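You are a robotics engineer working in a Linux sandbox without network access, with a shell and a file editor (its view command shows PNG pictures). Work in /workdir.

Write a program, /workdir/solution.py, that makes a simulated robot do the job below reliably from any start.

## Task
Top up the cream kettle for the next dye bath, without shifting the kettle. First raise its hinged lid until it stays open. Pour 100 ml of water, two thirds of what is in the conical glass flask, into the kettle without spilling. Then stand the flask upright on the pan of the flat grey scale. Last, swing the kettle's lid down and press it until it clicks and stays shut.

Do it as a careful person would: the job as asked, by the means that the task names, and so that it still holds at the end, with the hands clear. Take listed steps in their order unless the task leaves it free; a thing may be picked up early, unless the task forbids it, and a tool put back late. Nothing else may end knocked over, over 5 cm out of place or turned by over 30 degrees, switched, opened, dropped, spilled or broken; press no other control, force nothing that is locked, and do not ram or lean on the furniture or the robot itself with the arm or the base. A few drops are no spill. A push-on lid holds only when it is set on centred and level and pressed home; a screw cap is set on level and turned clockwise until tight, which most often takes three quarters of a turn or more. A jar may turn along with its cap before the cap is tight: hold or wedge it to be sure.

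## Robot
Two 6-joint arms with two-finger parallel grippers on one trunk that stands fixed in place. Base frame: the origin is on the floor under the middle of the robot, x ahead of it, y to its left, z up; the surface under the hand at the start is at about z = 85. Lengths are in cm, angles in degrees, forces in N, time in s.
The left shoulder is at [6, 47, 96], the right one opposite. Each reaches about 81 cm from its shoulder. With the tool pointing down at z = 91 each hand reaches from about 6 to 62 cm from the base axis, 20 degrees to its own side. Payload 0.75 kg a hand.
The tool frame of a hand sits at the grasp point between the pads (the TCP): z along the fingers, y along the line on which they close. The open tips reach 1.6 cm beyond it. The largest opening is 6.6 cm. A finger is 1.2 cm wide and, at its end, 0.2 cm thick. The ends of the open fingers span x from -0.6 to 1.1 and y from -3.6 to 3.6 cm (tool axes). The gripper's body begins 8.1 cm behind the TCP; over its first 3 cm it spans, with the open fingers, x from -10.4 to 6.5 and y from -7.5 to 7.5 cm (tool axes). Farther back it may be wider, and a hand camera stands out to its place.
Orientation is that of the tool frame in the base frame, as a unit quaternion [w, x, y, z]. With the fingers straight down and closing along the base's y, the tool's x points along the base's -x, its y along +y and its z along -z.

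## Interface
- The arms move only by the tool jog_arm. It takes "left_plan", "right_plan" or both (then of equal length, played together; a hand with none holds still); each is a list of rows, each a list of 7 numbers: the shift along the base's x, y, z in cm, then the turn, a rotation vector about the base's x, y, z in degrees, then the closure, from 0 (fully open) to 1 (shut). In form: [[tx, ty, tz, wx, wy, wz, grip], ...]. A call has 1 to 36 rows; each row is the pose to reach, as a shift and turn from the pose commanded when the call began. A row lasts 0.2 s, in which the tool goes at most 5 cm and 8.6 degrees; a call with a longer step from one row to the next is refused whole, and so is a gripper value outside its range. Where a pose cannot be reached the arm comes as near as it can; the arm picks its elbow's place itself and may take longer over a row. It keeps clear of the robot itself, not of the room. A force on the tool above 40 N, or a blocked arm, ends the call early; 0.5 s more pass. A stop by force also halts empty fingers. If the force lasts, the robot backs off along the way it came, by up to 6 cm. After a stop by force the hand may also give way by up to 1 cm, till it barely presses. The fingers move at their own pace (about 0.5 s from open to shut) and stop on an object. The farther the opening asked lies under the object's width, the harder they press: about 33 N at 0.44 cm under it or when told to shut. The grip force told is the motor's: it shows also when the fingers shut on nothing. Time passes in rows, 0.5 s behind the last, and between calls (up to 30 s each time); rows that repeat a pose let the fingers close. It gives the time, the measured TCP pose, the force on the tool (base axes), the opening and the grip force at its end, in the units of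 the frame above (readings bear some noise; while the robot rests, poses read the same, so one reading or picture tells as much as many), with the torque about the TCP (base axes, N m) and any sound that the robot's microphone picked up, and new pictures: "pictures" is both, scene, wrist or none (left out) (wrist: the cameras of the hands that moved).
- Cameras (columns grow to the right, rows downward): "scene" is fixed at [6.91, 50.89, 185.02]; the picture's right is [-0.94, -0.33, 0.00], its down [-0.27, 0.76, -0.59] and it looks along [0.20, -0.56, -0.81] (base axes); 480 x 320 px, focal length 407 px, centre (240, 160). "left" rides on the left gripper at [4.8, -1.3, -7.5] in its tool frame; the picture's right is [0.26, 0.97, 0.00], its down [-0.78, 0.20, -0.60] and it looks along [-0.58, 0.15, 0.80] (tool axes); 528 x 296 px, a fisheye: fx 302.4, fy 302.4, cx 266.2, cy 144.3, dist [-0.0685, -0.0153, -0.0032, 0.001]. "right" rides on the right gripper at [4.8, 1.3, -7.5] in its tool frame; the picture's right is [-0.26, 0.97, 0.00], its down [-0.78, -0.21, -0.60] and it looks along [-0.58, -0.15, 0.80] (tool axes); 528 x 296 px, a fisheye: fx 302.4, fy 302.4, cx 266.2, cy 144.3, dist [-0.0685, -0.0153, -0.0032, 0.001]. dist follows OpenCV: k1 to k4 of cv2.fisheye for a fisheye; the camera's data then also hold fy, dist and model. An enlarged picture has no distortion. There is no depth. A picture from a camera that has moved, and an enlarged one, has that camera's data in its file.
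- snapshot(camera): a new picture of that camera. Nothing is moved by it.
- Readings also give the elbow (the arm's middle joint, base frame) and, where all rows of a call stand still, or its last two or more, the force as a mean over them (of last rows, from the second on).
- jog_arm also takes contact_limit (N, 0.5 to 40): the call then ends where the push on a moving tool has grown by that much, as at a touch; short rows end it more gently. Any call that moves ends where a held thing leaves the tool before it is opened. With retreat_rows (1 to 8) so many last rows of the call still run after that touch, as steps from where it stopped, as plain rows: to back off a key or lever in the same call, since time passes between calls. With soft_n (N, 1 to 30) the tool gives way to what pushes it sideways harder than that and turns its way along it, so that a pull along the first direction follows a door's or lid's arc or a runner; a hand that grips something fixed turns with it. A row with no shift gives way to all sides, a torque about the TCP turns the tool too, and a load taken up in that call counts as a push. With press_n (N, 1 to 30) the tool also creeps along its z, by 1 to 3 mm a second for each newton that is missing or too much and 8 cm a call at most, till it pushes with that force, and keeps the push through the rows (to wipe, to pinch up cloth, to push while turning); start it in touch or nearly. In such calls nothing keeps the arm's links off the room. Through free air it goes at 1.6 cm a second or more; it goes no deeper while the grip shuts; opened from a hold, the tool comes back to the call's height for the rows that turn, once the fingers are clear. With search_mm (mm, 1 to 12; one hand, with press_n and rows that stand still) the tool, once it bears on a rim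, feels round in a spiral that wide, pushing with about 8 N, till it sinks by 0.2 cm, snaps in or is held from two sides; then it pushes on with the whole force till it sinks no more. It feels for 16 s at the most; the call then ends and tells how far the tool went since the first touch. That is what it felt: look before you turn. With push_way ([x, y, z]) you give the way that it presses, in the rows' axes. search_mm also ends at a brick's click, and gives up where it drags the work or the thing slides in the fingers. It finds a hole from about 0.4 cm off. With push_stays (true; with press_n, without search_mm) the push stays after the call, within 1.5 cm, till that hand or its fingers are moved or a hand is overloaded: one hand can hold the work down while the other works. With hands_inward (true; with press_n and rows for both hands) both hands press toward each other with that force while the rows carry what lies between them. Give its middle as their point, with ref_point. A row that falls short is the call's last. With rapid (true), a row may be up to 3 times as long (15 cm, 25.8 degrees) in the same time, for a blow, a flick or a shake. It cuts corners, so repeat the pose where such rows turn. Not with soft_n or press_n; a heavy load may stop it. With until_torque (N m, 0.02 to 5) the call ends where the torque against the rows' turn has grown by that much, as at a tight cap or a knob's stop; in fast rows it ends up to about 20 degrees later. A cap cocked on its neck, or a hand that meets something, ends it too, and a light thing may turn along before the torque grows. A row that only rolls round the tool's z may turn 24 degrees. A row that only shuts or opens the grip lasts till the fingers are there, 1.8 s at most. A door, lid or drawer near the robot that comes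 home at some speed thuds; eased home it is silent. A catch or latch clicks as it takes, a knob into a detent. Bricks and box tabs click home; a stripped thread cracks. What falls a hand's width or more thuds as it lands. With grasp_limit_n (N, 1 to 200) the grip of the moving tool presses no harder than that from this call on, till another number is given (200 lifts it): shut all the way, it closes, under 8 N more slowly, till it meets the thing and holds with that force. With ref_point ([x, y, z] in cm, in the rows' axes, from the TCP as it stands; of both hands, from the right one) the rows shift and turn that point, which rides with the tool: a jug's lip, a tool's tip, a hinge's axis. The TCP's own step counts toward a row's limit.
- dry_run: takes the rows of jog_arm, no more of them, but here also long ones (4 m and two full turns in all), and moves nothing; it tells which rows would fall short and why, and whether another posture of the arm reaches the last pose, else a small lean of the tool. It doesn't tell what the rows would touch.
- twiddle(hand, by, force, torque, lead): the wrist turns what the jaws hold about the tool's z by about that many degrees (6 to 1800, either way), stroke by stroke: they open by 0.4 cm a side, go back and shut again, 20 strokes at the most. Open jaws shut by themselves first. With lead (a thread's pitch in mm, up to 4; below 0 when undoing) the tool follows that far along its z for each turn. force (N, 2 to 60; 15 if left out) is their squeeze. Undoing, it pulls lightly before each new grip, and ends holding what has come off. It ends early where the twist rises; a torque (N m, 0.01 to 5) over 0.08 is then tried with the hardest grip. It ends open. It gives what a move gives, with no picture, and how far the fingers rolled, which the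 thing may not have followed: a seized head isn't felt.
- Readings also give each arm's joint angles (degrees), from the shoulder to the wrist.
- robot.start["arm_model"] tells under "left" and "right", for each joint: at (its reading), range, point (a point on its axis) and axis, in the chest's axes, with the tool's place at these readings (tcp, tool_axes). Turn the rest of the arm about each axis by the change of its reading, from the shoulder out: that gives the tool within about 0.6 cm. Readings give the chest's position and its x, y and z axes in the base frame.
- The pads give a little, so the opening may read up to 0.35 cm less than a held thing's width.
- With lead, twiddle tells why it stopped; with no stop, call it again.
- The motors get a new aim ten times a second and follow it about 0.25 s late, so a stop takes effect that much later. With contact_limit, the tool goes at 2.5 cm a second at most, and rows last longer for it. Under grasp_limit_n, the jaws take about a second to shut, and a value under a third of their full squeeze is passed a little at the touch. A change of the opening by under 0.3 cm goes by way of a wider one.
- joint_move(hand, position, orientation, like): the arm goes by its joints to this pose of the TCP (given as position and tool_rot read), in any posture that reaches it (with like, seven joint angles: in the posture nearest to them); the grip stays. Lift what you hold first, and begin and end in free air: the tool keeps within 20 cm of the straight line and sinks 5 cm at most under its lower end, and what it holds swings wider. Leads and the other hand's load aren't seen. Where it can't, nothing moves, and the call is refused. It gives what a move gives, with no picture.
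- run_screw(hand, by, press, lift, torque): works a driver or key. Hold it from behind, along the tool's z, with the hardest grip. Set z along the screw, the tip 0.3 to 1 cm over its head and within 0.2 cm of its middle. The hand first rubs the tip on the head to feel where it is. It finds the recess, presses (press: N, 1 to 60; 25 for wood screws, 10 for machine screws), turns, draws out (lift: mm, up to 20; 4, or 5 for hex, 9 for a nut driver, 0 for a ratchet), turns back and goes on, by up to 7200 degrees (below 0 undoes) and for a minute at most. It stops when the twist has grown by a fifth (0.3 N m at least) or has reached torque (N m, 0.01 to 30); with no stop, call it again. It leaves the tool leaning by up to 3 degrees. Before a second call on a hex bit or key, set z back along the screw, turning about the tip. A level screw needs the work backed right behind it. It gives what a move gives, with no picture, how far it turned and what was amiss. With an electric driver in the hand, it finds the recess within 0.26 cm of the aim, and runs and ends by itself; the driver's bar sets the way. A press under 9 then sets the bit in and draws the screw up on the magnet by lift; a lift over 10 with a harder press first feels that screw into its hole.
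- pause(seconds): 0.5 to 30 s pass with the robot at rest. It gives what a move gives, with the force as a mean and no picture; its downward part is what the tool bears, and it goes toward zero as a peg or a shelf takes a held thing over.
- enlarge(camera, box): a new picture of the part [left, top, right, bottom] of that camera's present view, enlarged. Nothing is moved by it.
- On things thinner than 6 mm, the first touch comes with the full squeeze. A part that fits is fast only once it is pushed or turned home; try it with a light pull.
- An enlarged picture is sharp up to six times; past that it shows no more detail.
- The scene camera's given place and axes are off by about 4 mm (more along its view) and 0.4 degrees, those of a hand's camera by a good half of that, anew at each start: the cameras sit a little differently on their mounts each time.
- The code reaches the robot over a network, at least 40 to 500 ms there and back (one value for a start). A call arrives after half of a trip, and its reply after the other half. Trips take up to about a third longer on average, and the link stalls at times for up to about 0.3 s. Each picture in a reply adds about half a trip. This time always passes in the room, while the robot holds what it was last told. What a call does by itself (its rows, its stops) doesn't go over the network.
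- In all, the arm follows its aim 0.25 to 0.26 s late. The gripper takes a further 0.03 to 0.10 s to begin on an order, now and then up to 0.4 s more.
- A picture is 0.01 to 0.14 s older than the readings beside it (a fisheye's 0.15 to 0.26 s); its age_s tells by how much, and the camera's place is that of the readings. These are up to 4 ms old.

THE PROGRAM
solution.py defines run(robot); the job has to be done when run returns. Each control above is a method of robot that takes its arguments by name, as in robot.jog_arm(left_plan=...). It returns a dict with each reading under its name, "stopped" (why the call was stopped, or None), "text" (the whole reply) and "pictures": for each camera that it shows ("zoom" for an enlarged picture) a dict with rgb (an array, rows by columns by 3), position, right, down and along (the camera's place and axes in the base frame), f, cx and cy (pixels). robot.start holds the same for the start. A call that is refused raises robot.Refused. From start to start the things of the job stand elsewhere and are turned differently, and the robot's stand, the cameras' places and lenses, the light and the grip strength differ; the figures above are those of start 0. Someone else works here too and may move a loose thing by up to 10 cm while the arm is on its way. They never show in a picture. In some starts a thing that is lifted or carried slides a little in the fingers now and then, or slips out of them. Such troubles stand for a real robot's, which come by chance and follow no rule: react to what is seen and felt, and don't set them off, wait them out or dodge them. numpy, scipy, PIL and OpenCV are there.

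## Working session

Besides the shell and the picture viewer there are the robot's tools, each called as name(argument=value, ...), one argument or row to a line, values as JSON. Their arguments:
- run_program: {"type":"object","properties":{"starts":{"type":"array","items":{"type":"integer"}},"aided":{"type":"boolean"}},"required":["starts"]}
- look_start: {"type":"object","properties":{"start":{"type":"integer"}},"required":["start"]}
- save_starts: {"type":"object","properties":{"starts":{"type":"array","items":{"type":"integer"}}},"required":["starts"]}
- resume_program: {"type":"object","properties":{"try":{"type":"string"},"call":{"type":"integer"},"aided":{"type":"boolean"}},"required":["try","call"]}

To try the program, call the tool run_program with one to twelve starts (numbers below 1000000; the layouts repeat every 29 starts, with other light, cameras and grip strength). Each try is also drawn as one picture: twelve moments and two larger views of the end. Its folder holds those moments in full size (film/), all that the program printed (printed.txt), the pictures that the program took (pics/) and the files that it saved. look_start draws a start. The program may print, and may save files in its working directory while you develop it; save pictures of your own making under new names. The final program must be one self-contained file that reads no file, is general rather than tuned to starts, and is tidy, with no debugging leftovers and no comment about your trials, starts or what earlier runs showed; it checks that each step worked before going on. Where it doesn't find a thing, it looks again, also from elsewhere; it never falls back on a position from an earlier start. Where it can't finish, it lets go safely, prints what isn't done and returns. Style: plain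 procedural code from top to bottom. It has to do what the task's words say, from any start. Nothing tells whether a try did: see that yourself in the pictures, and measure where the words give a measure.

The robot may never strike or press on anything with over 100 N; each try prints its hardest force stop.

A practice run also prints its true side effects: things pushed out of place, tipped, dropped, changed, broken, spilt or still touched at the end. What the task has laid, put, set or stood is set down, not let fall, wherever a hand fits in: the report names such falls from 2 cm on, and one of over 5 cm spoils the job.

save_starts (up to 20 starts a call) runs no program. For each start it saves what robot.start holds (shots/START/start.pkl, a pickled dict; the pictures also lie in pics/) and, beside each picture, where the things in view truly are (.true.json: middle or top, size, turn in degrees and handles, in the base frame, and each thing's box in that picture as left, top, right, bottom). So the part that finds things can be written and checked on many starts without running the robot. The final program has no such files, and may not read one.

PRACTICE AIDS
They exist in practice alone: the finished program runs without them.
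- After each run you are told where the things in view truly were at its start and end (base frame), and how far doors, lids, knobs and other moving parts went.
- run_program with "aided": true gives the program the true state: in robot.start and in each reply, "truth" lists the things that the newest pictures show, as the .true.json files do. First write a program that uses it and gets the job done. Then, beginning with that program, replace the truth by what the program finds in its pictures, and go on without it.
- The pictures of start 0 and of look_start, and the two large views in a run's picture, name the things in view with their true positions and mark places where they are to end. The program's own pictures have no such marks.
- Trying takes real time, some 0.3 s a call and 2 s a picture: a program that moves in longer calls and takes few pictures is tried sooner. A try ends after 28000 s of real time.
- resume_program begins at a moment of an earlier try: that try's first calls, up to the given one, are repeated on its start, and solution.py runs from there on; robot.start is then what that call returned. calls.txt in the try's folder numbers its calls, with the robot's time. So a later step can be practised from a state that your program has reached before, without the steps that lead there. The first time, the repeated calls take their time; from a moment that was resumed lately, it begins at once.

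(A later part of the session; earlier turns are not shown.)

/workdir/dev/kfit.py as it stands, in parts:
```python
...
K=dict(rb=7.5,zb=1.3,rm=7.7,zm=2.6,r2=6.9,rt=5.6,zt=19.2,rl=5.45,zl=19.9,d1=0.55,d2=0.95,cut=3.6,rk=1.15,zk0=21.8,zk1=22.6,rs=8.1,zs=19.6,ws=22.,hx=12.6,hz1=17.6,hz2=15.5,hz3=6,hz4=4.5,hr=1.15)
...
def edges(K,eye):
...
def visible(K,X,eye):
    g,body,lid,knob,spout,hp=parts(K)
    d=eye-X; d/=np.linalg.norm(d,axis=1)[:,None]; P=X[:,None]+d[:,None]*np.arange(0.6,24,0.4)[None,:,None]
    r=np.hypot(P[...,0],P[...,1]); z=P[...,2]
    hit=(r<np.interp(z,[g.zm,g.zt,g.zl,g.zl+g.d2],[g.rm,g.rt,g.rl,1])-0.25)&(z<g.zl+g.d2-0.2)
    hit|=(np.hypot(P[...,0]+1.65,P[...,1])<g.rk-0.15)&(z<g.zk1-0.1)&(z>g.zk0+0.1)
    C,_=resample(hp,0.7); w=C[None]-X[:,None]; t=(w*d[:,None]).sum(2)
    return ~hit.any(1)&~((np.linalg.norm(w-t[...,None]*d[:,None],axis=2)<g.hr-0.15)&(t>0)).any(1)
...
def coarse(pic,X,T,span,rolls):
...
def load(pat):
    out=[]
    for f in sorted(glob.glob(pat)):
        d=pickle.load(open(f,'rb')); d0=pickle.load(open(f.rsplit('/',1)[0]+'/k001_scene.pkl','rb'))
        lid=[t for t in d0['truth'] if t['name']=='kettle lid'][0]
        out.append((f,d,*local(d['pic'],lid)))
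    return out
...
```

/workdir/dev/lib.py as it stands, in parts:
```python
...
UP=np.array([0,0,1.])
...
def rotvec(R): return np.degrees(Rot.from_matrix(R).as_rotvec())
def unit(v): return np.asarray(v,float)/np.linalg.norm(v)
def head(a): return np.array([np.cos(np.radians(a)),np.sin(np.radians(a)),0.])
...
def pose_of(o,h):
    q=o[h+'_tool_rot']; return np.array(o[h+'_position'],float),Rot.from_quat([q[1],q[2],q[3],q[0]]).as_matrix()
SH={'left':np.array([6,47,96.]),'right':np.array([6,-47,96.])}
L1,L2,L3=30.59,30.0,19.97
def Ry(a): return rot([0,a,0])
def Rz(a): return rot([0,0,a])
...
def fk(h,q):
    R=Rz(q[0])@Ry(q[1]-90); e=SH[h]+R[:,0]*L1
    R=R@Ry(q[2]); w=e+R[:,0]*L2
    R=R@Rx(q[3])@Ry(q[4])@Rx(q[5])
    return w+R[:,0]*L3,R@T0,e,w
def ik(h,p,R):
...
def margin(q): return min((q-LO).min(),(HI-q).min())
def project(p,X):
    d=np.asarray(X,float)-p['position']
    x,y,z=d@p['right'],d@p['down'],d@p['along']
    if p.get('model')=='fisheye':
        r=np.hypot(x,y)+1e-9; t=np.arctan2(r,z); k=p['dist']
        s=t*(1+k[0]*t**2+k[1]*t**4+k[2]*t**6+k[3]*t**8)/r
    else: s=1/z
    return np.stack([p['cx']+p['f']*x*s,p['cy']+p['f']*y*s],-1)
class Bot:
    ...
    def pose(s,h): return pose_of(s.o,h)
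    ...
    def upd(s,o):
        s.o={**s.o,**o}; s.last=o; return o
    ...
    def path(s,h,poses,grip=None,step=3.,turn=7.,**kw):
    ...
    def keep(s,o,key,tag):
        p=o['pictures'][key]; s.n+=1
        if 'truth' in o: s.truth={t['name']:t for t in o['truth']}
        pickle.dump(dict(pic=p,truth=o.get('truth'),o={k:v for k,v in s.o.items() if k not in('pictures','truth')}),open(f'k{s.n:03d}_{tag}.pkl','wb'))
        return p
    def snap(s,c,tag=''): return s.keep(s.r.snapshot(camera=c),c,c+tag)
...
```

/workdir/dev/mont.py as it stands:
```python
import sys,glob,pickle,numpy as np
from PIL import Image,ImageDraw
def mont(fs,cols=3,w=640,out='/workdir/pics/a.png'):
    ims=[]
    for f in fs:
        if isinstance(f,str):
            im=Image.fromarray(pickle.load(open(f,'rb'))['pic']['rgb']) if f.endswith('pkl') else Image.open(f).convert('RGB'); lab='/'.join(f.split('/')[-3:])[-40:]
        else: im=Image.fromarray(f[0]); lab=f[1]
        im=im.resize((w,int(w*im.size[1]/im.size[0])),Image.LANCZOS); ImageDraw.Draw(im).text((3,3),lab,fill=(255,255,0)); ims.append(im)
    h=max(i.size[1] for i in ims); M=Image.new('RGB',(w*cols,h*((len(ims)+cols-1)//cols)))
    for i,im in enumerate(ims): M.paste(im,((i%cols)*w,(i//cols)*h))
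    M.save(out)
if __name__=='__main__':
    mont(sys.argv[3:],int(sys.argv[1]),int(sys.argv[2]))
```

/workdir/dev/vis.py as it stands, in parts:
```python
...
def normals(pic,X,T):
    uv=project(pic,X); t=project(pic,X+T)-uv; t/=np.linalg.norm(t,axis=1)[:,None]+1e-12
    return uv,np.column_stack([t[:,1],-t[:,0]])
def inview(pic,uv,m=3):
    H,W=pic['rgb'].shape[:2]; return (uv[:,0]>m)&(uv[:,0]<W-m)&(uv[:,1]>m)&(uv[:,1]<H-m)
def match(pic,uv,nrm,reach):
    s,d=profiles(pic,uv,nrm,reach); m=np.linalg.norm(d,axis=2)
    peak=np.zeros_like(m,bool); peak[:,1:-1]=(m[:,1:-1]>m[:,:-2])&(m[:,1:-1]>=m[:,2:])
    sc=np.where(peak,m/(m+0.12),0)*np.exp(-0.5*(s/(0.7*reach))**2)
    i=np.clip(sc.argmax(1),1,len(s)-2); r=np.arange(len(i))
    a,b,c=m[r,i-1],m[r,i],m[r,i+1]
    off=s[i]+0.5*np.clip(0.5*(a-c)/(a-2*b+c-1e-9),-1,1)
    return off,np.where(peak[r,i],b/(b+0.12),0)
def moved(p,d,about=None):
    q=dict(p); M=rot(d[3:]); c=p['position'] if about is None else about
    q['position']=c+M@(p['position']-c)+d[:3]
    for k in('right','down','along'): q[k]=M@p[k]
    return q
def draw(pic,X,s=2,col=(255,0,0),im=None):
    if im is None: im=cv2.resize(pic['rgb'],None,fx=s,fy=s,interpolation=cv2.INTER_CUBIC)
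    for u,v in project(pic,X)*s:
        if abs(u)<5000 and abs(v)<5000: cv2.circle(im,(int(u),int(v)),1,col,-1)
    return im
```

View /workdir/pics/a.png

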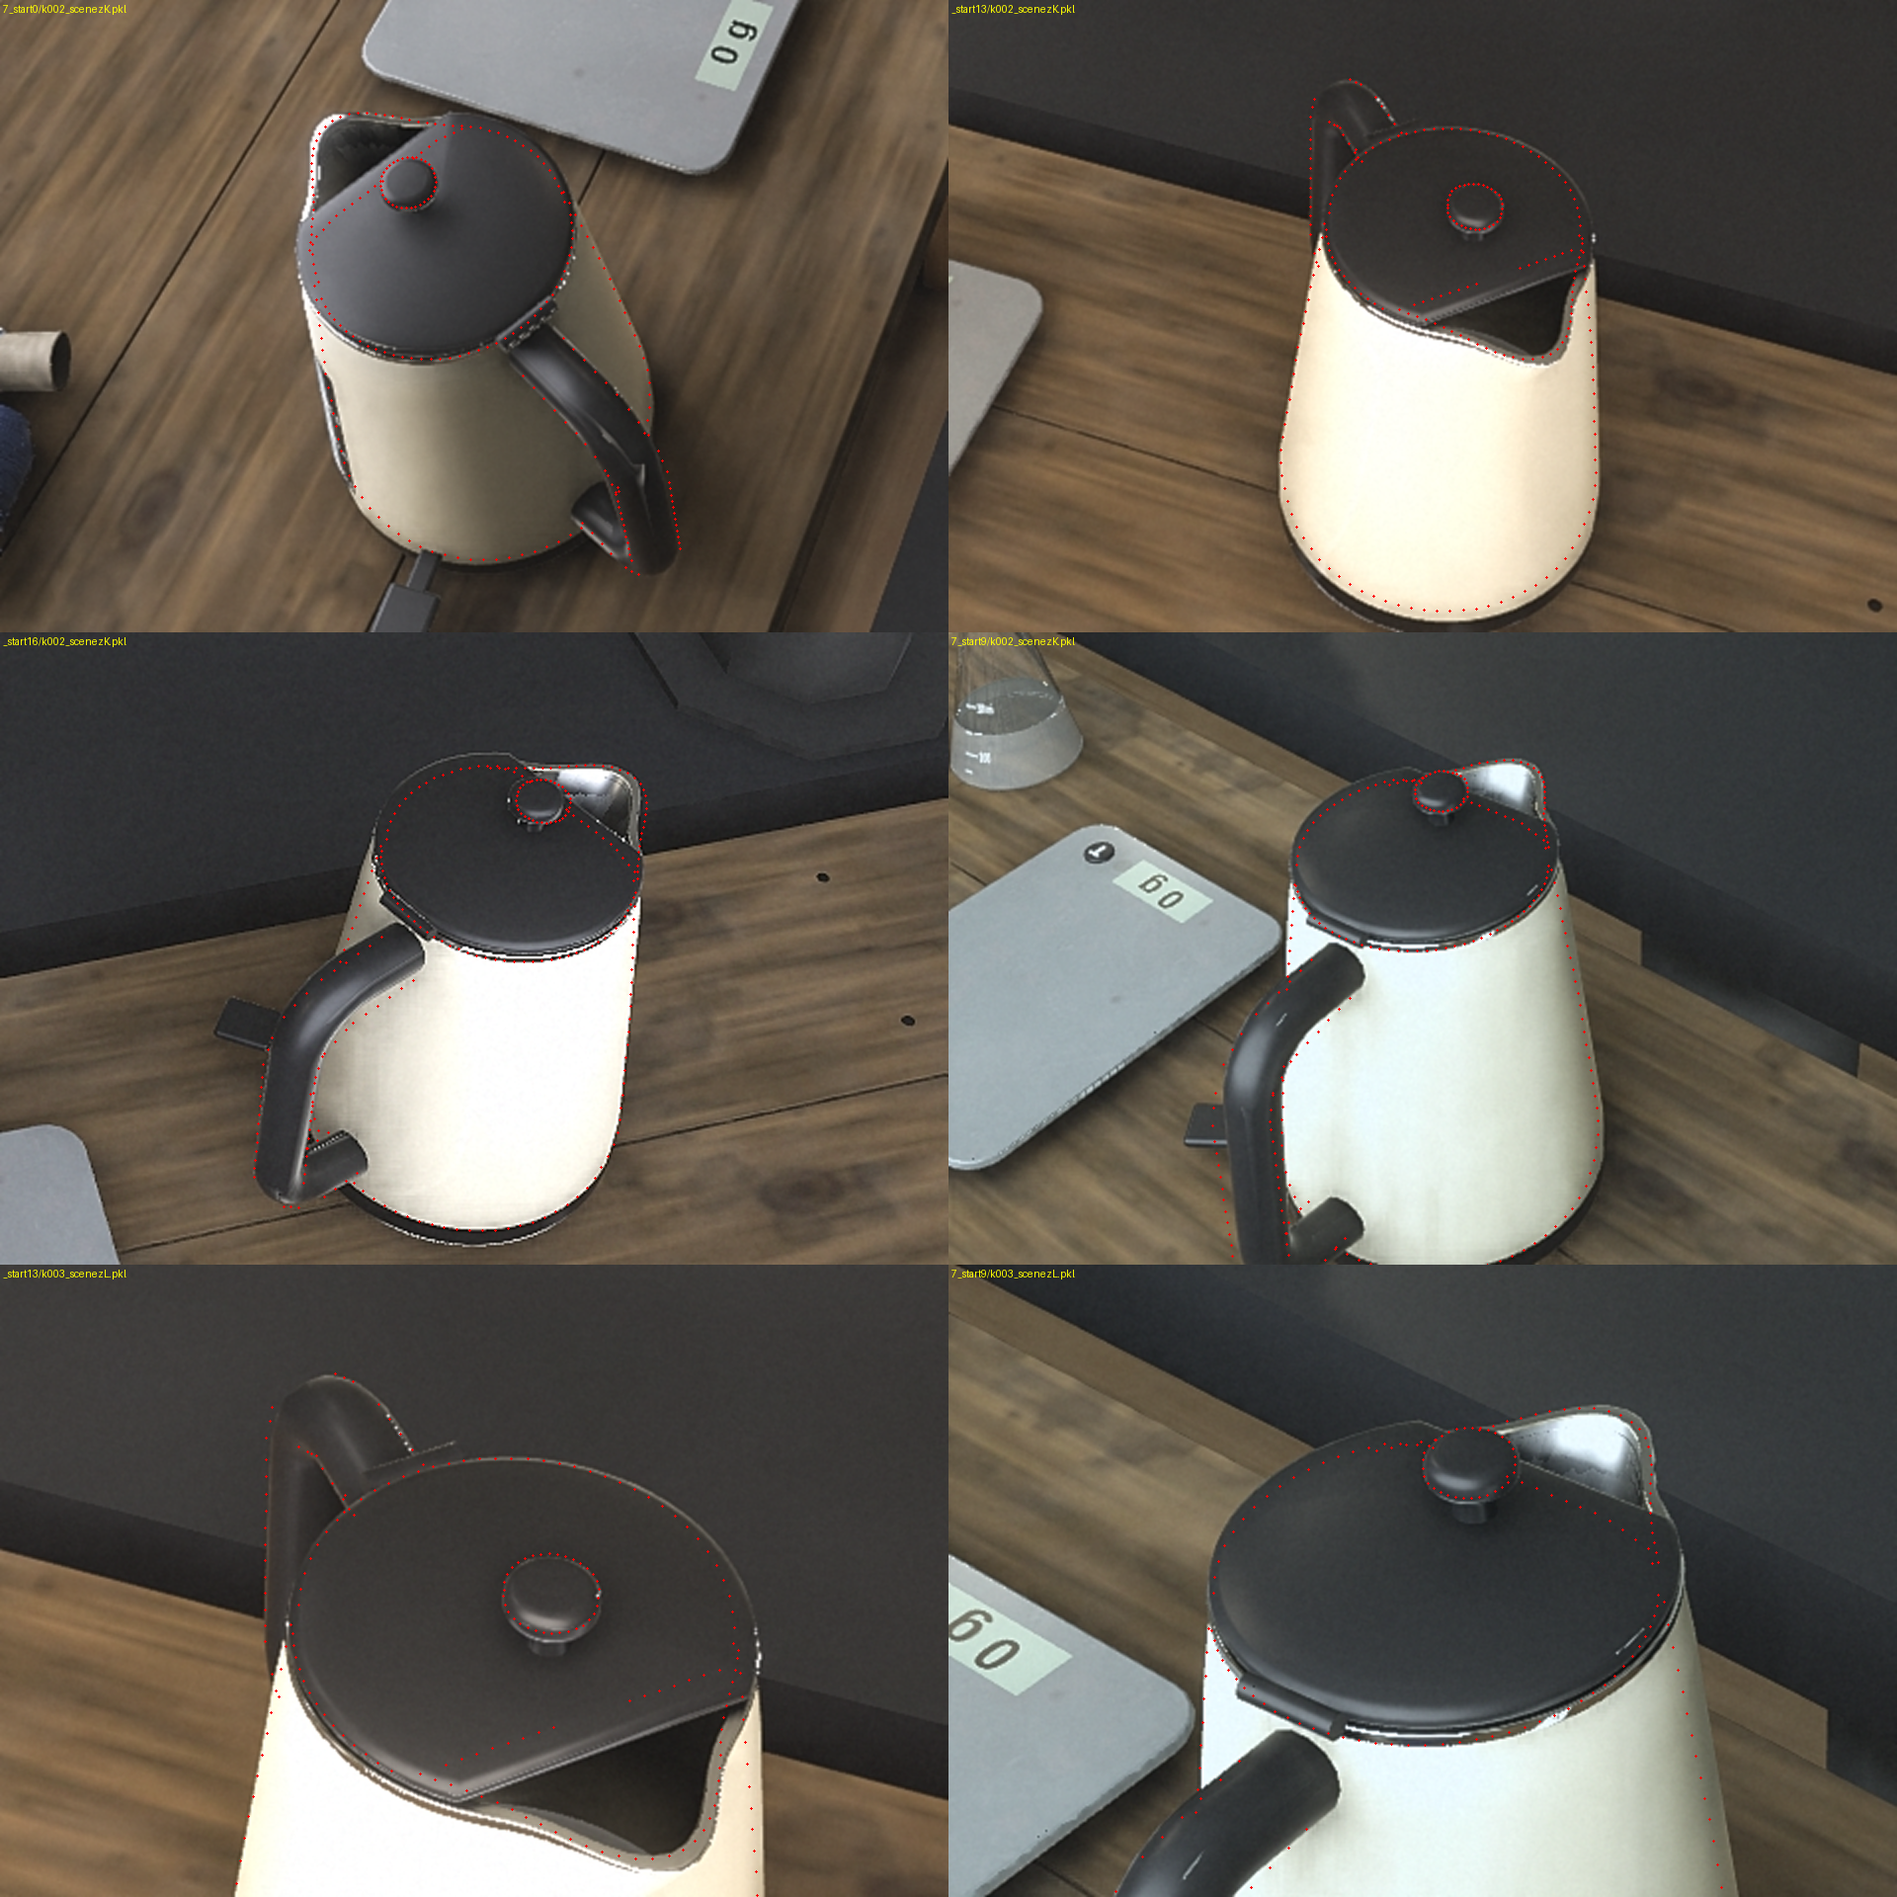

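```bash
cd /workdir/dev; cat >> vis.py <<'E'
def behind_fingers(pic,uv,o,h):
    p,R=pose_of(o,h); g=o[h+'_gripper_width']/2-0.15; hid=np.zeros(len(uv),bool)
    for s in (1,-1):
        F=np.array([[0.9,g,1.9],[-0.9,g,1.9],[0.9,g+0.6,1.9],[-1.9,g,-6],[1.9,g,-4],[1.9,g+3.2,-3],[1.9,g+3.2,-5.5],[-1.9,g+3.2,-6]])*[1,s,1]
        H=cv2.convexHull(project(pic,p+F@R.T).astype(np.float32))
        hid|=np.array([cv2.pointPolygonTest(H,(float(u),float(v)),False)>0 for u,v in uv])
    return hid
E
cat > kshape.py <<'E'
from kfit import *
import kfit
from scipy.spatial import cKDTree
K.update(rl=5.7,cut=4.2,rt=5.8,rm=7.8,rk=1.15,zk0=21.7)
D=load('/workdir/runs/007_start*/k00[236789]*.pkl')
def keepmask(d,p,uv,X):
    m=visible(K,X,p['position'])&inview(p,uv)
    if p.get('model'): m&=~behind_fingers(d['pic'],uv,d['o'],'left')
    return m
st=[]
for f,d,pic,R,o in D:
    X,T,_=edges(K,pic['position']); m=visible(K,X,pic['position']); w=bool(pic.get('model'))
    st.append(coarse(pic,X[m],T[m],45,np.arange(-8,9,2) if w else [0]))
keys=[k for k in K]
for it,reach in enumerate([9,7,5,4,3,3,3,2.5,2.5,2.5]):
    A=np.eye(len(keys))*3; b=np.zeros(len(keys)); rs=[]
    for i,(f,d,pic,R,o) in enumerate(D):
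        wr=bool(pic.get('model')); sig=np.array([1,1,1,5,5,5.] if wr else [.3,.3,.3,.4,.4,.4])
        for rep in range(2):
            p=st[i]; X,T,lab=edges(K,p['position']); uv,n=normals(p,X,T); m=keepmask(d,p,uv,X); X,uv,n,lab=X[m],uv[m],n[m],lab[m]
            off,w=match(p,uv,n,reach); tg=uv+n*off[:,None]
            f_=lambda e: np.r_[w*((project(moved(p,e),X)-tg)*n).sum(1),(moved(p,e)['position']-pic['position'])/sig[:3]*1.5,e[3:]/sig[3:]]
            S=least_squares(f_,np.zeros(6),loss='cauchy',f_scale=max(0.7,reach/5)); st[i]=moved(p,S.x)
        p=st[i]
        def res(K,p):
            X2,T2,l2=edges(K,p['position']); u2,n2=normals(p,X2,T2)
            j=cKDTree(np.c_[u2,l2*1000]).query(np.c_[tg,lab*1000])[1]
            return ((u2[j]-tg)*n2[j]).sum(1)*np.sign((n2[j]*n).sum(1))
        r=res(K,p); W=w/np.sqrt(1+(r/max(0.7,reach/5))**2); rs.append(np.median(np.abs(r)))
        J=np.column_stack([np.clip((res({**K,k:K[k]+0.04},p)-r)/0.04,-60,60) for k in keys])*W[:,None]
        Jp=np.column_stack([((project(moved(p,e*1e-3),X)-project(p,X))*n).sum(1)/1e-3 for e in np.eye(6)])*W[:,None]
        H=np.linalg.inv(Jp.T@Jp+np.diag(4/sig**2)); A+=J.T@J-J.T@Jp@H@Jp.T@J; b+=J.T@(W*r)
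    fix=[keys.index(k) for k in ('zl',)]
    for j in fix: A[j,j]+=1e6
    dk=-np.linalg.solve(A,b)
    for k,v in zip(keys,dk): K[k]+=float(np.clip(v*1.5,-0.3,0.3))
    K['zk0']=44.4-K['zk1']
print(np.round(rs,2)); print({k:round(v,2) for k,v in K.items()})
pickle.dump(K,open('K.pkl','wb'))
ims=[]
for (f,d,pic,R,o),p in zip(D,st):
    X,T,_=edges(K,p['position']); uv=project(p,X); m=keepmask(d,p,uv,X)
    ims.append((draw(p,X[m]),f[-25:]))
    if pic.get('model'):
        B0=np.column_stack([pic[k] for k in('right','down','along')]);B1=np.column_stack([p[k] for k in('right','down','along')])
        M=R@B1@B0.T@R.T; tp,tR=pose_of(d['o'],'left'); cam=o+R@p['position']
        print(f[-26:-4],'dTCP',(cam+M@(tp-d['pic']['position'])-tp).round(2),'rot base',rotvec(M).round(1),'tool',(rotvec(M)@tR).round(1))
mont([ims[i] for i in (0,2,3,10,11,15,20,27,29,32,34,35)],3,640)
E
time python3 kshape.py
```

```text
[0.44 0.6  0.45 0.47 0.46 0.37 0.28 0.46 0.43 0.39 0.36 0.43 0.48 0.58
 0.37 0.42 0.45 0.48 0.45 0.49 0.38 0.34 0.46 0.42 0.49 0.51 0.39 0.43
 0.43 0.48 0.51 0.58 0.39 0.3  0.33 0.38]
{'rb': 7.92, 'zb': 1.39, 'rm': 7.88, 'zm': 2.82, 'r2': 7.1, 'rt': 5.96, 'zt': 19.44, 'rl': 5.91, 'zl': 19.9, 'd1': -0.05, 'd2': 1.11, 'cut': 4.36, 'rk': 1.17, 'zk0': 21.99, 'zk1': 22.41, 'rs': 8.15, 'zs': 19.43, 'ws': 19.0, 'hx': 12.55, 'hz1': 18.01, 'hz2': 15.7, 'hz3': 5.98, 'hz4': 4.05, 'hr': 1.14}
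/007_start0/k006_leftK dTCP [-0.24  0.55  0.13] rot base [-2.7  2.   1.2] tool [-0.1  0.6 -3.5]
/007_start0/k007_leftK dTCP [-0.23  1.17 -0.65] rot base [-0.9  1.7  1.7] tool [ 0.9 -1.8 -1.7]
/007_start0/k008_leftK dTCP [-0.07  0.19  0.23] rot base [-1.9  2.8  5.7] tool [ 4.8 -2.  -4.2]
/007_start0/k009_leftK dTCP [0.25 0.73 0.68] rot base [-2.9  1.8  1.6] tool [ 1.1  2.4 -2.7]
007_start13/k006_leftK dTCP [-0.22 -0.58 -0.4 ] rot base [ 2.4 -2.3 -1.4] tool [ 0.  -0.   3.6]
007_start13/k007_leftK dTCP [-0.26 -1.06  0.26] rot base [ 1.8 -2.5 -2.3] tool [-0.9  2.5  2.8]
007_start13/k008_leftK dTCP [-0.31 -0.79 -0.45] rot base [ 2.5 -2.2 -3.3] tool [-2.7  0.5  3.8]
007_start13/k009_leftK dTCP [-0.52 -0.53 -0.88] rot base [ 2.  -1.3 -2.2] tool [-1.7 -1.3  2.5]
007_start15/k006_leftK dTCP [-0.39  0.86 -0.11] rot base [-2.6  4.   2.9] tool [ 0.4 -1.2 -5.4]
007_start15/k007_leftK dTCP [-0.25  0.25 -0.48] rot base [-3.4  2.1  2.2] tool [ 0.6 -1.7 -4.2]
007_start15/k008_leftK dTCP [ 0.17  0.92 -0.16] rot base [-1.9  4.7  3.2] tool [ 1.8 -2.6 -5.1]
007_start15/k009_leftK dTCP [-0.08  0.76  0.91] rot base [-1.9  4.4  2.1] tool [ 0.2  1.  -5.1]
007_start16/k006_leftK dTCP [-0.22 -0.22  0.23] rot base [-2.7  0.2 -0.3] tool [-0.6  2.1 -1.6]
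007_start16/k007_leftK dTCP [ 0.    0.45 -0.43] rot base [-0.9  1.   0.8] tool [ 0.3 -0.8 -1.3]
007_start16/k008_leftK dTCP [ 0.14 -0.19  0.34] rot base [-2.1  0.7 -0.7] tool [-0.7  1.4 -1.8]
007_start16/k009_leftK dTCP [-0.04 -0.04 -0.12] rot base [-1.2  0.1  1.8] tool [ 1.8  0.7 -0.9]
/007_start2/k006_leftK dTCP [-0.25 -0.51  0.07] rot base [ 2.8 -3.2 -2.5] tool [-0.3  1.   4.8]
/007_start2/k007_leftK dTCP [-0.48 -0.8   0.74] rot base [ 2.4 -2.9 -2.6] tool [-0.9  3.1  3.2]
/007_start2/k008_leftK dTCP [-0.65 -1.12  0.11] rot base [ 2.8 -2.8 -4. ] tool [-3.1  1.3  4.5]
/007_start2/k009_leftK dTCP [-0.21 -0.3  -0.86] rot base [ 3.  -2.2 -2.6] tool [-1.7 -1.9  3.8]
/007_start9/k006_leftK dTCP [ 1.26  1.07 -0.76] rot base [ 1.3  2.6 -0.6] tool [-1.6 -2.5 -0.5]
/007_start9/k007_leftK dTCP [ 1.42  0.2  -0.87] rot base [ 1.   2.8 -2.5] tool [-2.9 -2.2  1.3]
/007_start9/k008_leftK dTCP [ 0.21  0.67 -1.13] rot base [ 1.3  2.  13.5] tool [12.2 -5.7 -2.5]
/007_start9/k009_leftK dTCP [1.04 0.84 0.95] rot base [-2.9  0.  -3.5] tool [-2.6  3.6  0.9]
real	0m21.572s
user	0m21.187s
sys	0m0.574s
```

View /workdir/pics/a.png

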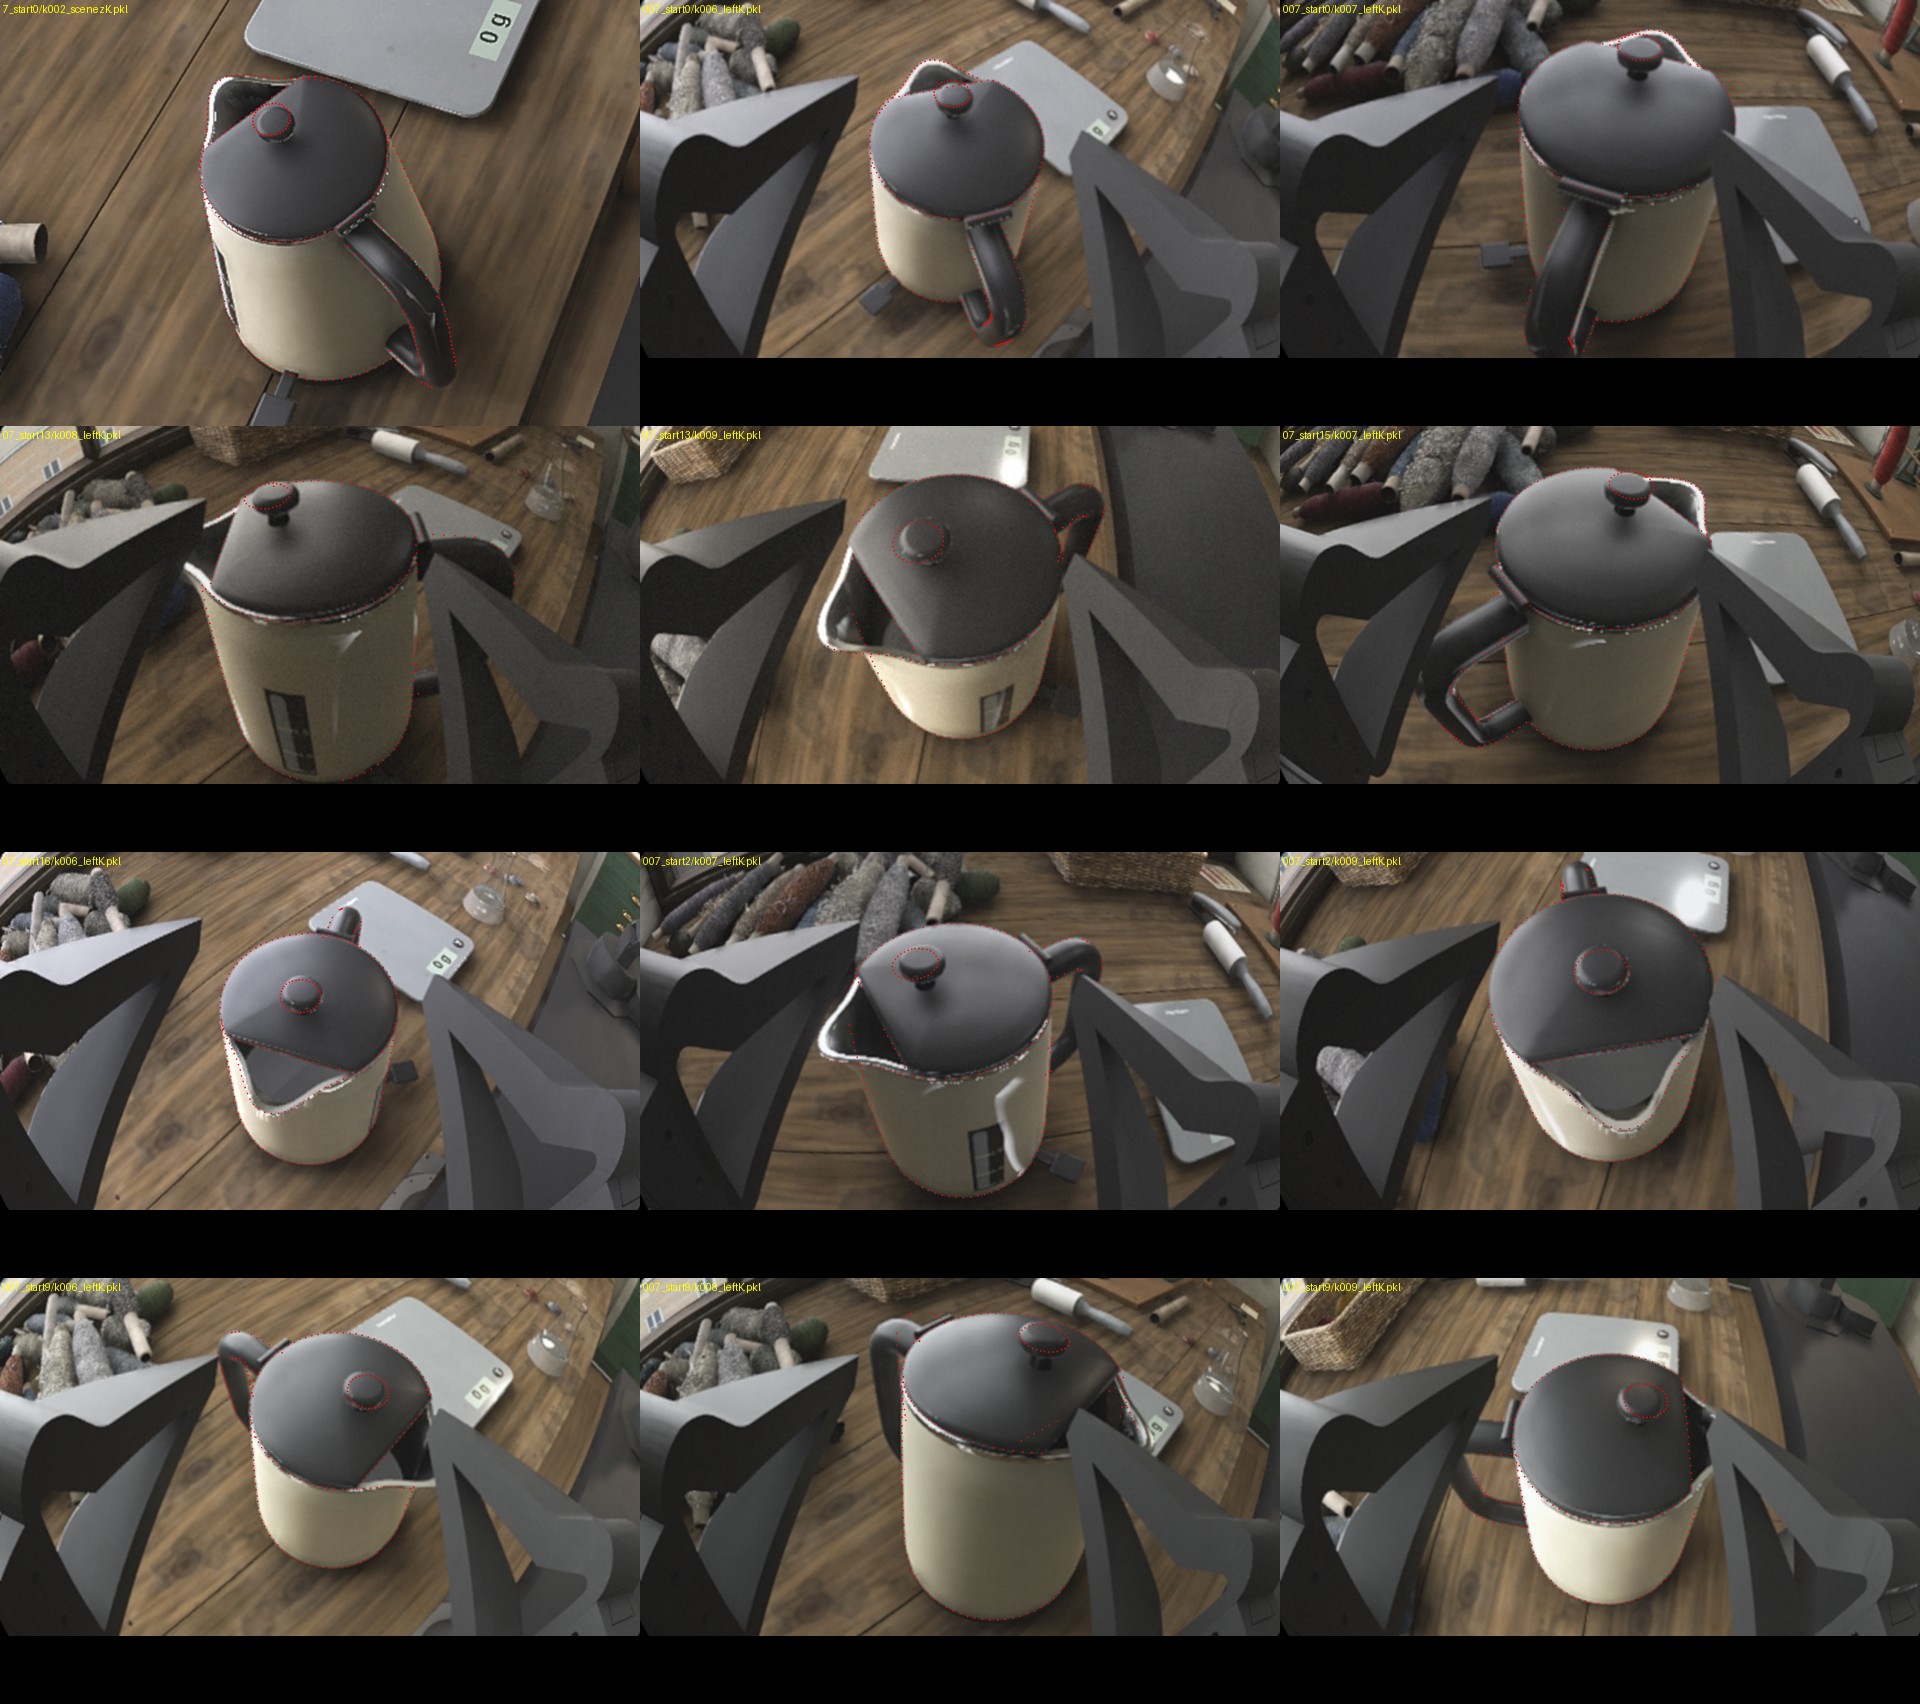

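```bash
cd /workdir/dev; cat > plan.py <<'E'
from lib import *
TABLE=85.
def hand_balls(h,gap):
    s=1 if h=='left' else -1; g=gap/2
    B=[]
    for y in (1,-1):
        B+=[[0,y*(g+0.5),-1.2,0.7],[0,y*(g+0.8),-2.8,1.1],[0,y*(g+1.3),-4.6,1.6],[0,y*(g+1.6),-6.8,1.9]]
        B+=[[0,y*5.3,-9.8,2.5],[0,y*2.6,-9.8,2.8]]
    B+=[[5.3,-1.3*s,-8.2,1.5],[3.5,0,-9.8,1.8],[-4.5,0,-10.5,2.2],[-7.8,0,-10.4,3.1],[0,0,-13.5,3.5],[0,0,-17,3.5],[0,0,-20,4]]
    return np.array(B,float)
def arm_balls(h,q,gap):
    p,R,e,w=fk(h,q); B=hand_balls(h,gap)
    return np.vstack([p+B[:,:3]@R.T,w+(e-w)*np.linspace(0.15,1,6)[:,None]]),np.r_[B[:,3],np.full(6,4.)]
def kettle_dist(X,K,a):
    """K = x,y,yaw ; a lid angle"""
    P=(X-[K[0],K[1],TABLE])@Rz(K[2]); r=np.hypot(P[:,0],P[:,1]); z=P[:,2]
    def box(u,v): return np.hypot(np.maximum(u,0),np.maximum(v,0))+np.minimum(np.maximum(u,v),0)
    d=box(r-np.interp(z,[3,19.6],[7.9,6]),z-19.6)
    d=np.minimum(d,np.linalg.norm(np.column_stack([np.maximum(np.abs(P[:,0]-9)-3.5,0),P[:,1],np.maximum(z-17.8,0)]),axis=1)-1.2)
    d=np.minimum(d,np.linalg.norm(P-[-6.3,0,18],axis=1)-2.2)
    L=(P-[5.8,0,19.9])@Ry(a)+[5.8,0,0]; r=np.hypot(L[:,0],L[:,1])
    d=np.minimum(d,box(np.maximum(r-5.9,-4.4-L[:,0]),np.maximum(-0.3-L[:,2],L[:,2]-np.interp(r,[2,5.9],[1.0,0.3]))))
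    return d
def lid_pose(K,a,az,tilt,flip,short=0.7):
    z=-(np.cos(np.radians(tilt))*UP+np.sin(np.radians(tilt))*head(az)); y=flip*head(az+90)
    R=np.column_stack([np.cross(y,z),y,z]); p=np.array([-7.3,0,2.2])-short*z
    M=Rz(K[2]); return np.array([K[0],K[1],TABLE])+M@(np.array([5.8,0,19.9])+Ry(a)@p),M@Ry(a)@R
def follow(h,poses,q0=None):
    out=[]
    for b in (0,1):
        qs=[]
        for p,R in poses:
            c=ik(h,p,R)
            if not c: return []
            q=c[b] if not qs else min(c,key=lambda q:np.abs((q-qs[-1]+180)%360-180).sum())
            if qs: q=qs[-1]+(q-qs[-1]+180)%360-180
            qs.append(q)
        out.append(np.array(qs))
    return out
if __name__=='__main__':
    import json
    for s in range(29):
        T={t['name']:t for t in json.load(open(f'../shots/{s}/pics/000_scene.true.json'))['things']}
        c=T['kettle lid']['centre']; K=(c[0],c[1],T['kettle']['yaw']); line=f'{s} {K} '
        for h in ('left','right'):
          for piv in ((0,),(-35,0,35)):
            best=None
            for az in range(-180,180,15):
              for t0 in (15,30,45,60,72):
                for dp in piv:
                  if abs(t0+dp)>75: continue
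                  for flip in (1,-1):
                    A=np.linspace(0,82,6); poses=[lid_pose(K,a,az,t0+dp*a/82,flip) for a in A]
                    if max(np.linalg.norm(p-R[:,2]*L3-SH[h]) for p,R in poses)>59: continue
                    for qs in follow(h,poses):
                        m=min(margin(q) for q in qs)
                        if m<6 or qs[:,2].min()<20: continue
                        cl=min((kettle_dist(X,K,a)-r).min() for a,q in zip(A,qs) for X,r in [[v[[2,3,4,5,8,9,10,11,12,13,14,15,16,17,18,19,20]] for v in arm_balls(h,q,5)]])
                        if cl<0.8: continue
                        cost=np.abs(np.diff(qs,axis=0)).sum(0)@[1,1,1,1,1,0.5]
                        if best is None or cost<best[0]: best=(round(cost),az,t0,dp,flip,round(m),round(cl,1))
            line+=f' | {h[0]} {best and " ".join(map(str,best))}'
        print(line,flush=True)
E
time python3 plan.py
cat > e4.py <<'E'
def aim(h,cam,at,roll=0):
    s=1 if h=='left' else -1
    C=np.column_stack([[0.26*s,0.97,0],[-0.78,0.2*s,-0.6],[-0.58,0.15*s,0.8]]); C=Rot.from_matrix(C).as_matrix()
    a=unit(at-cam); r=unit(np.cross(a,UP)); W=np.column_stack([r,np.cross(a,r),a])@Rz(roll)
    R=W@C.T
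    return cam-R@np.array([4.8,-1.3*s,-7.5]),R
def run(robot):
    b=Bot(robot); T={t['name']:t for t in robot.start['truth']}
    c=np.array(T['kettle lid']['centre']); K=(c[0],c[1],T['kettle']['yaw'])
    b.keep(robot.start,'scene','scene'); rng=np.random.default_rng(1); log=open('log.txt','w')
    A=np.degrees(np.arctan2(47-c[1],6-c[0])); n=0; h='left'
    while n<24:
        az,el,d,roll=A+rng.uniform(-70,70),rng.uniform(15,70),rng.uniform(19,26),rng.uniform(-180,180)
        p,R=aim(h,c+d*(np.cos(np.radians(el))*head(az)+np.sin(np.radians(el))*UP),c-UP*5,roll)
        qs=[q for q in ik(h,p,R) if margin(q)>6 and 25<q[2]<140]
        if not qs: continue
        q0=b.q(h); q=min(qs,key=lambda q:np.abs(q-q0).sum())
        if np.abs(q-q0)[3:].max()>130: continue
        Q=q0+(q-q0)*np.linspace(0,1,2+int(np.abs(q-q0).max()/5))[1:,None]
        if min(min((kettle_dist(X,K,0)-r).min(),(X[:,2]-r).min()-95) for q_ in Q for X,r in [arm_balls(h,q_,6.6)])<3: continue
        b.path(h,[fk(h,q_)[:2] for q_ in Q],step=4,turn=8); b.upd(robot.pause(seconds=0.5)); n+=1
        print(q.round(),(b.q(h)-q).round(1),(b.pose(h)[0]-p).round(2),b.o['t'],file=log); b.snap(h,'K')
E
cat lib.py <(sed -n '2,/^if __name/p' plan.py | head -n -1) e4.py > ../solution.py
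```

```text
0 (38.3, 14.6, 154.0)  | l 140 -75 72 0 -1 18 1.8 | l 140 -75 72 0 -1 18 1.8 | r 115 60 72 0 1 25 1.8 | r 115 60 72 0 1 25 1.8
1 (34.9, 8.8, -7.0)  | l 126 60 72 0 1 21 1.8 | l 126 60 72 0 1 21 1.8 | r 115 -60 72 0 1 21 1.8 | r 115 -60 72 0 1 21 1.8
2 (47.5, 14.4, -65.0)  | l None | l None | r 301 -60 72 0 -1 26 1.8 | r 152 -45 72 -35 -1 20 1.1
3 (38.0, 11.5, 72.0)  | l 184 105 72 0 1 54 1.9 | l 104 -30 72 -35 1 8 1.3 | r None | r None
4 (30.3, 2.6, -1.0)  | l 119 60 72 0 -1 11 1.8 | l 119 60 72 0 -1 11 1.8 | r 117 -60 72 0 1 32 1.8 | r 117 -60 72 0 1 32 1.8
5 (30.5, 10.0, 10.0)  | l 121 60 72 0 1 29 1.8 | l 121 60 72 0 1 29 1.8 | r None | r None
6 (32.3, 5.7, 8.0)  | l 120 60 72 0 -1 12 1.8 | l 120 60 72 0 -1 12 1.8 | r 131 -60 72 0 1 16 1.8 | r 131 -60 72 0 1 16 1.8
7 (39.4, 10.2, 72.0)  | l 186 105 72 0 1 58 1.9 | l 107 -30 72 -35 -1 9 1.2 | r None | r None
8 (38.3, 10.5, -24.0)  | l None | l None | r 113 -60 72 0 1 27 1.8 | r 113 -60 72 0 1 27 1.8
9 (44.6, 10.2, 6.0)  | l 128 60 72 0 1 24 1.8 | l 128 60 72 0 1 24 1.8 | r None | r None
10 (32.3, 17.1, 33.0)  | l 129 60 72 0 1 33 1.8 | l 109 -30 15 -35 1 9 4.9 | r None | r None
11 (28.8, 4.8, 7.0)  | l 121 60 72 0 -1 13 1.8 | l 121 60 72 0 -1 13 1.8 | r 121 -60 72 0 -1 16 1.8 | r 121 -60 72 0 -1 16 1.8
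12 (31.9, 16.5, -74.0)  | l 139 -75 72 0 -1 10 1.8 | l 139 -75 72 0 -1 10 1.8 | r 222 -75 72 0 1 25 1.8 | r 207 -15 60 -35 -1 30 1.8
13 (37.5, 16.1, -136.0)  | l 130 -75 72 0 -1 39 1.8 | l 93 15 30 -35 1 8 4.3 | r None | r 177 30 60 -35 1 18 2.1
14 (44.1, 16.3, 112.0)  | l 152 90 72 0 -1 25 1.9 | l 135 -30 72 -35 1 29 1.3 | r None | r None
15 (42.4, 11.0, 123.0)  | l 142 -60 72 0 1 12 1.8 | l 142 -60 72 0 1 12 1.8 | r None | r None
16 (36.5, 12.1, -65.0)  | l None | l None | r 218 -90 72 0 1 31 1.9 | r 138 -30 72 -35 1 35 1.3
17 (34.0, 15.1, -156.0)  | l 156 -60 72 0 1 22 1.8 | l 97 15 60 -35 -1 7 1.8 | r 221 75 72 0 -1 29 1.8 | r 190 30 72 -35 1 33 1.3
18 (44.2, 8.4, 20.0)  | l 118 60 72 0 -1 17 1.8 | l 118 60 72 0 -1 17 1.8 | r None | r None
19 (44.7, 10.1, -92.0)  | l 130 -60 72 0 1 22 1.8 | l 130 -60 72 0 1 22 1.8 | r 229 -60 72 0 1 30 1.8 | r 229 -60 72 0 1 30 1.8
20 (37.8, 11.2, -124.0)  | l 122 -60 72 0 1 37 1.8 | l 122 -135 15 35 1 24 3.7 | r None | r 208 -30 72 -35 1 31 1.3
21 (38.4, 14.6, -151.0)  | l 151 -60 72 0 -1 28 1.8 | l 94 15 60 -35 -1 9 1.8 | r 235 60 72 0 1 29 1.8 | r 235 60 72 0 1 29 1.8
22 (32.8, 11.3, 107.0)  | l 139 75 72 0 -1 18 1.8 | l 139 75 72 0 -1 18 1.8 | r None | r None
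23 (38.0, 2.7, 8.0)  | l 118 60 72 0 1 31 1.8 | l 118 60 72 0 1 31 1.8 | r None | r None
24 (32.9, 11.8, 88.0)  | l 157 90 72 0 -1 34 1.9 | l 122 -30 72 -35 -1 15 1.2 | r None | r None
25 (36.8, 13.7, -3.0)  | l 126 60 72 0 -1 18 1.8 | l 126 60 72 0 -1 18 1.8 | r None | r None
26 (32.1, 6.1, 71.0)  | l 181 105 72 0 1 53 1.9 | l 112 -30 72 -35 1 14 1.3 | r None | r None
27 (38.6, 12.6, 29.0)  | l 123 60 72 0 -1 16 1.8 | l 123 60 72 0 -1 16 1.8 | r None | r None
28 (34.1, 10.7, 22.0)  | l 123 60 72 0 -1 14 1.8 | l 123 60 72 0 -1 14 1.8 | r None | r None
real	0m28.750s
user	0m28.728s
sys	0m0.071s
```

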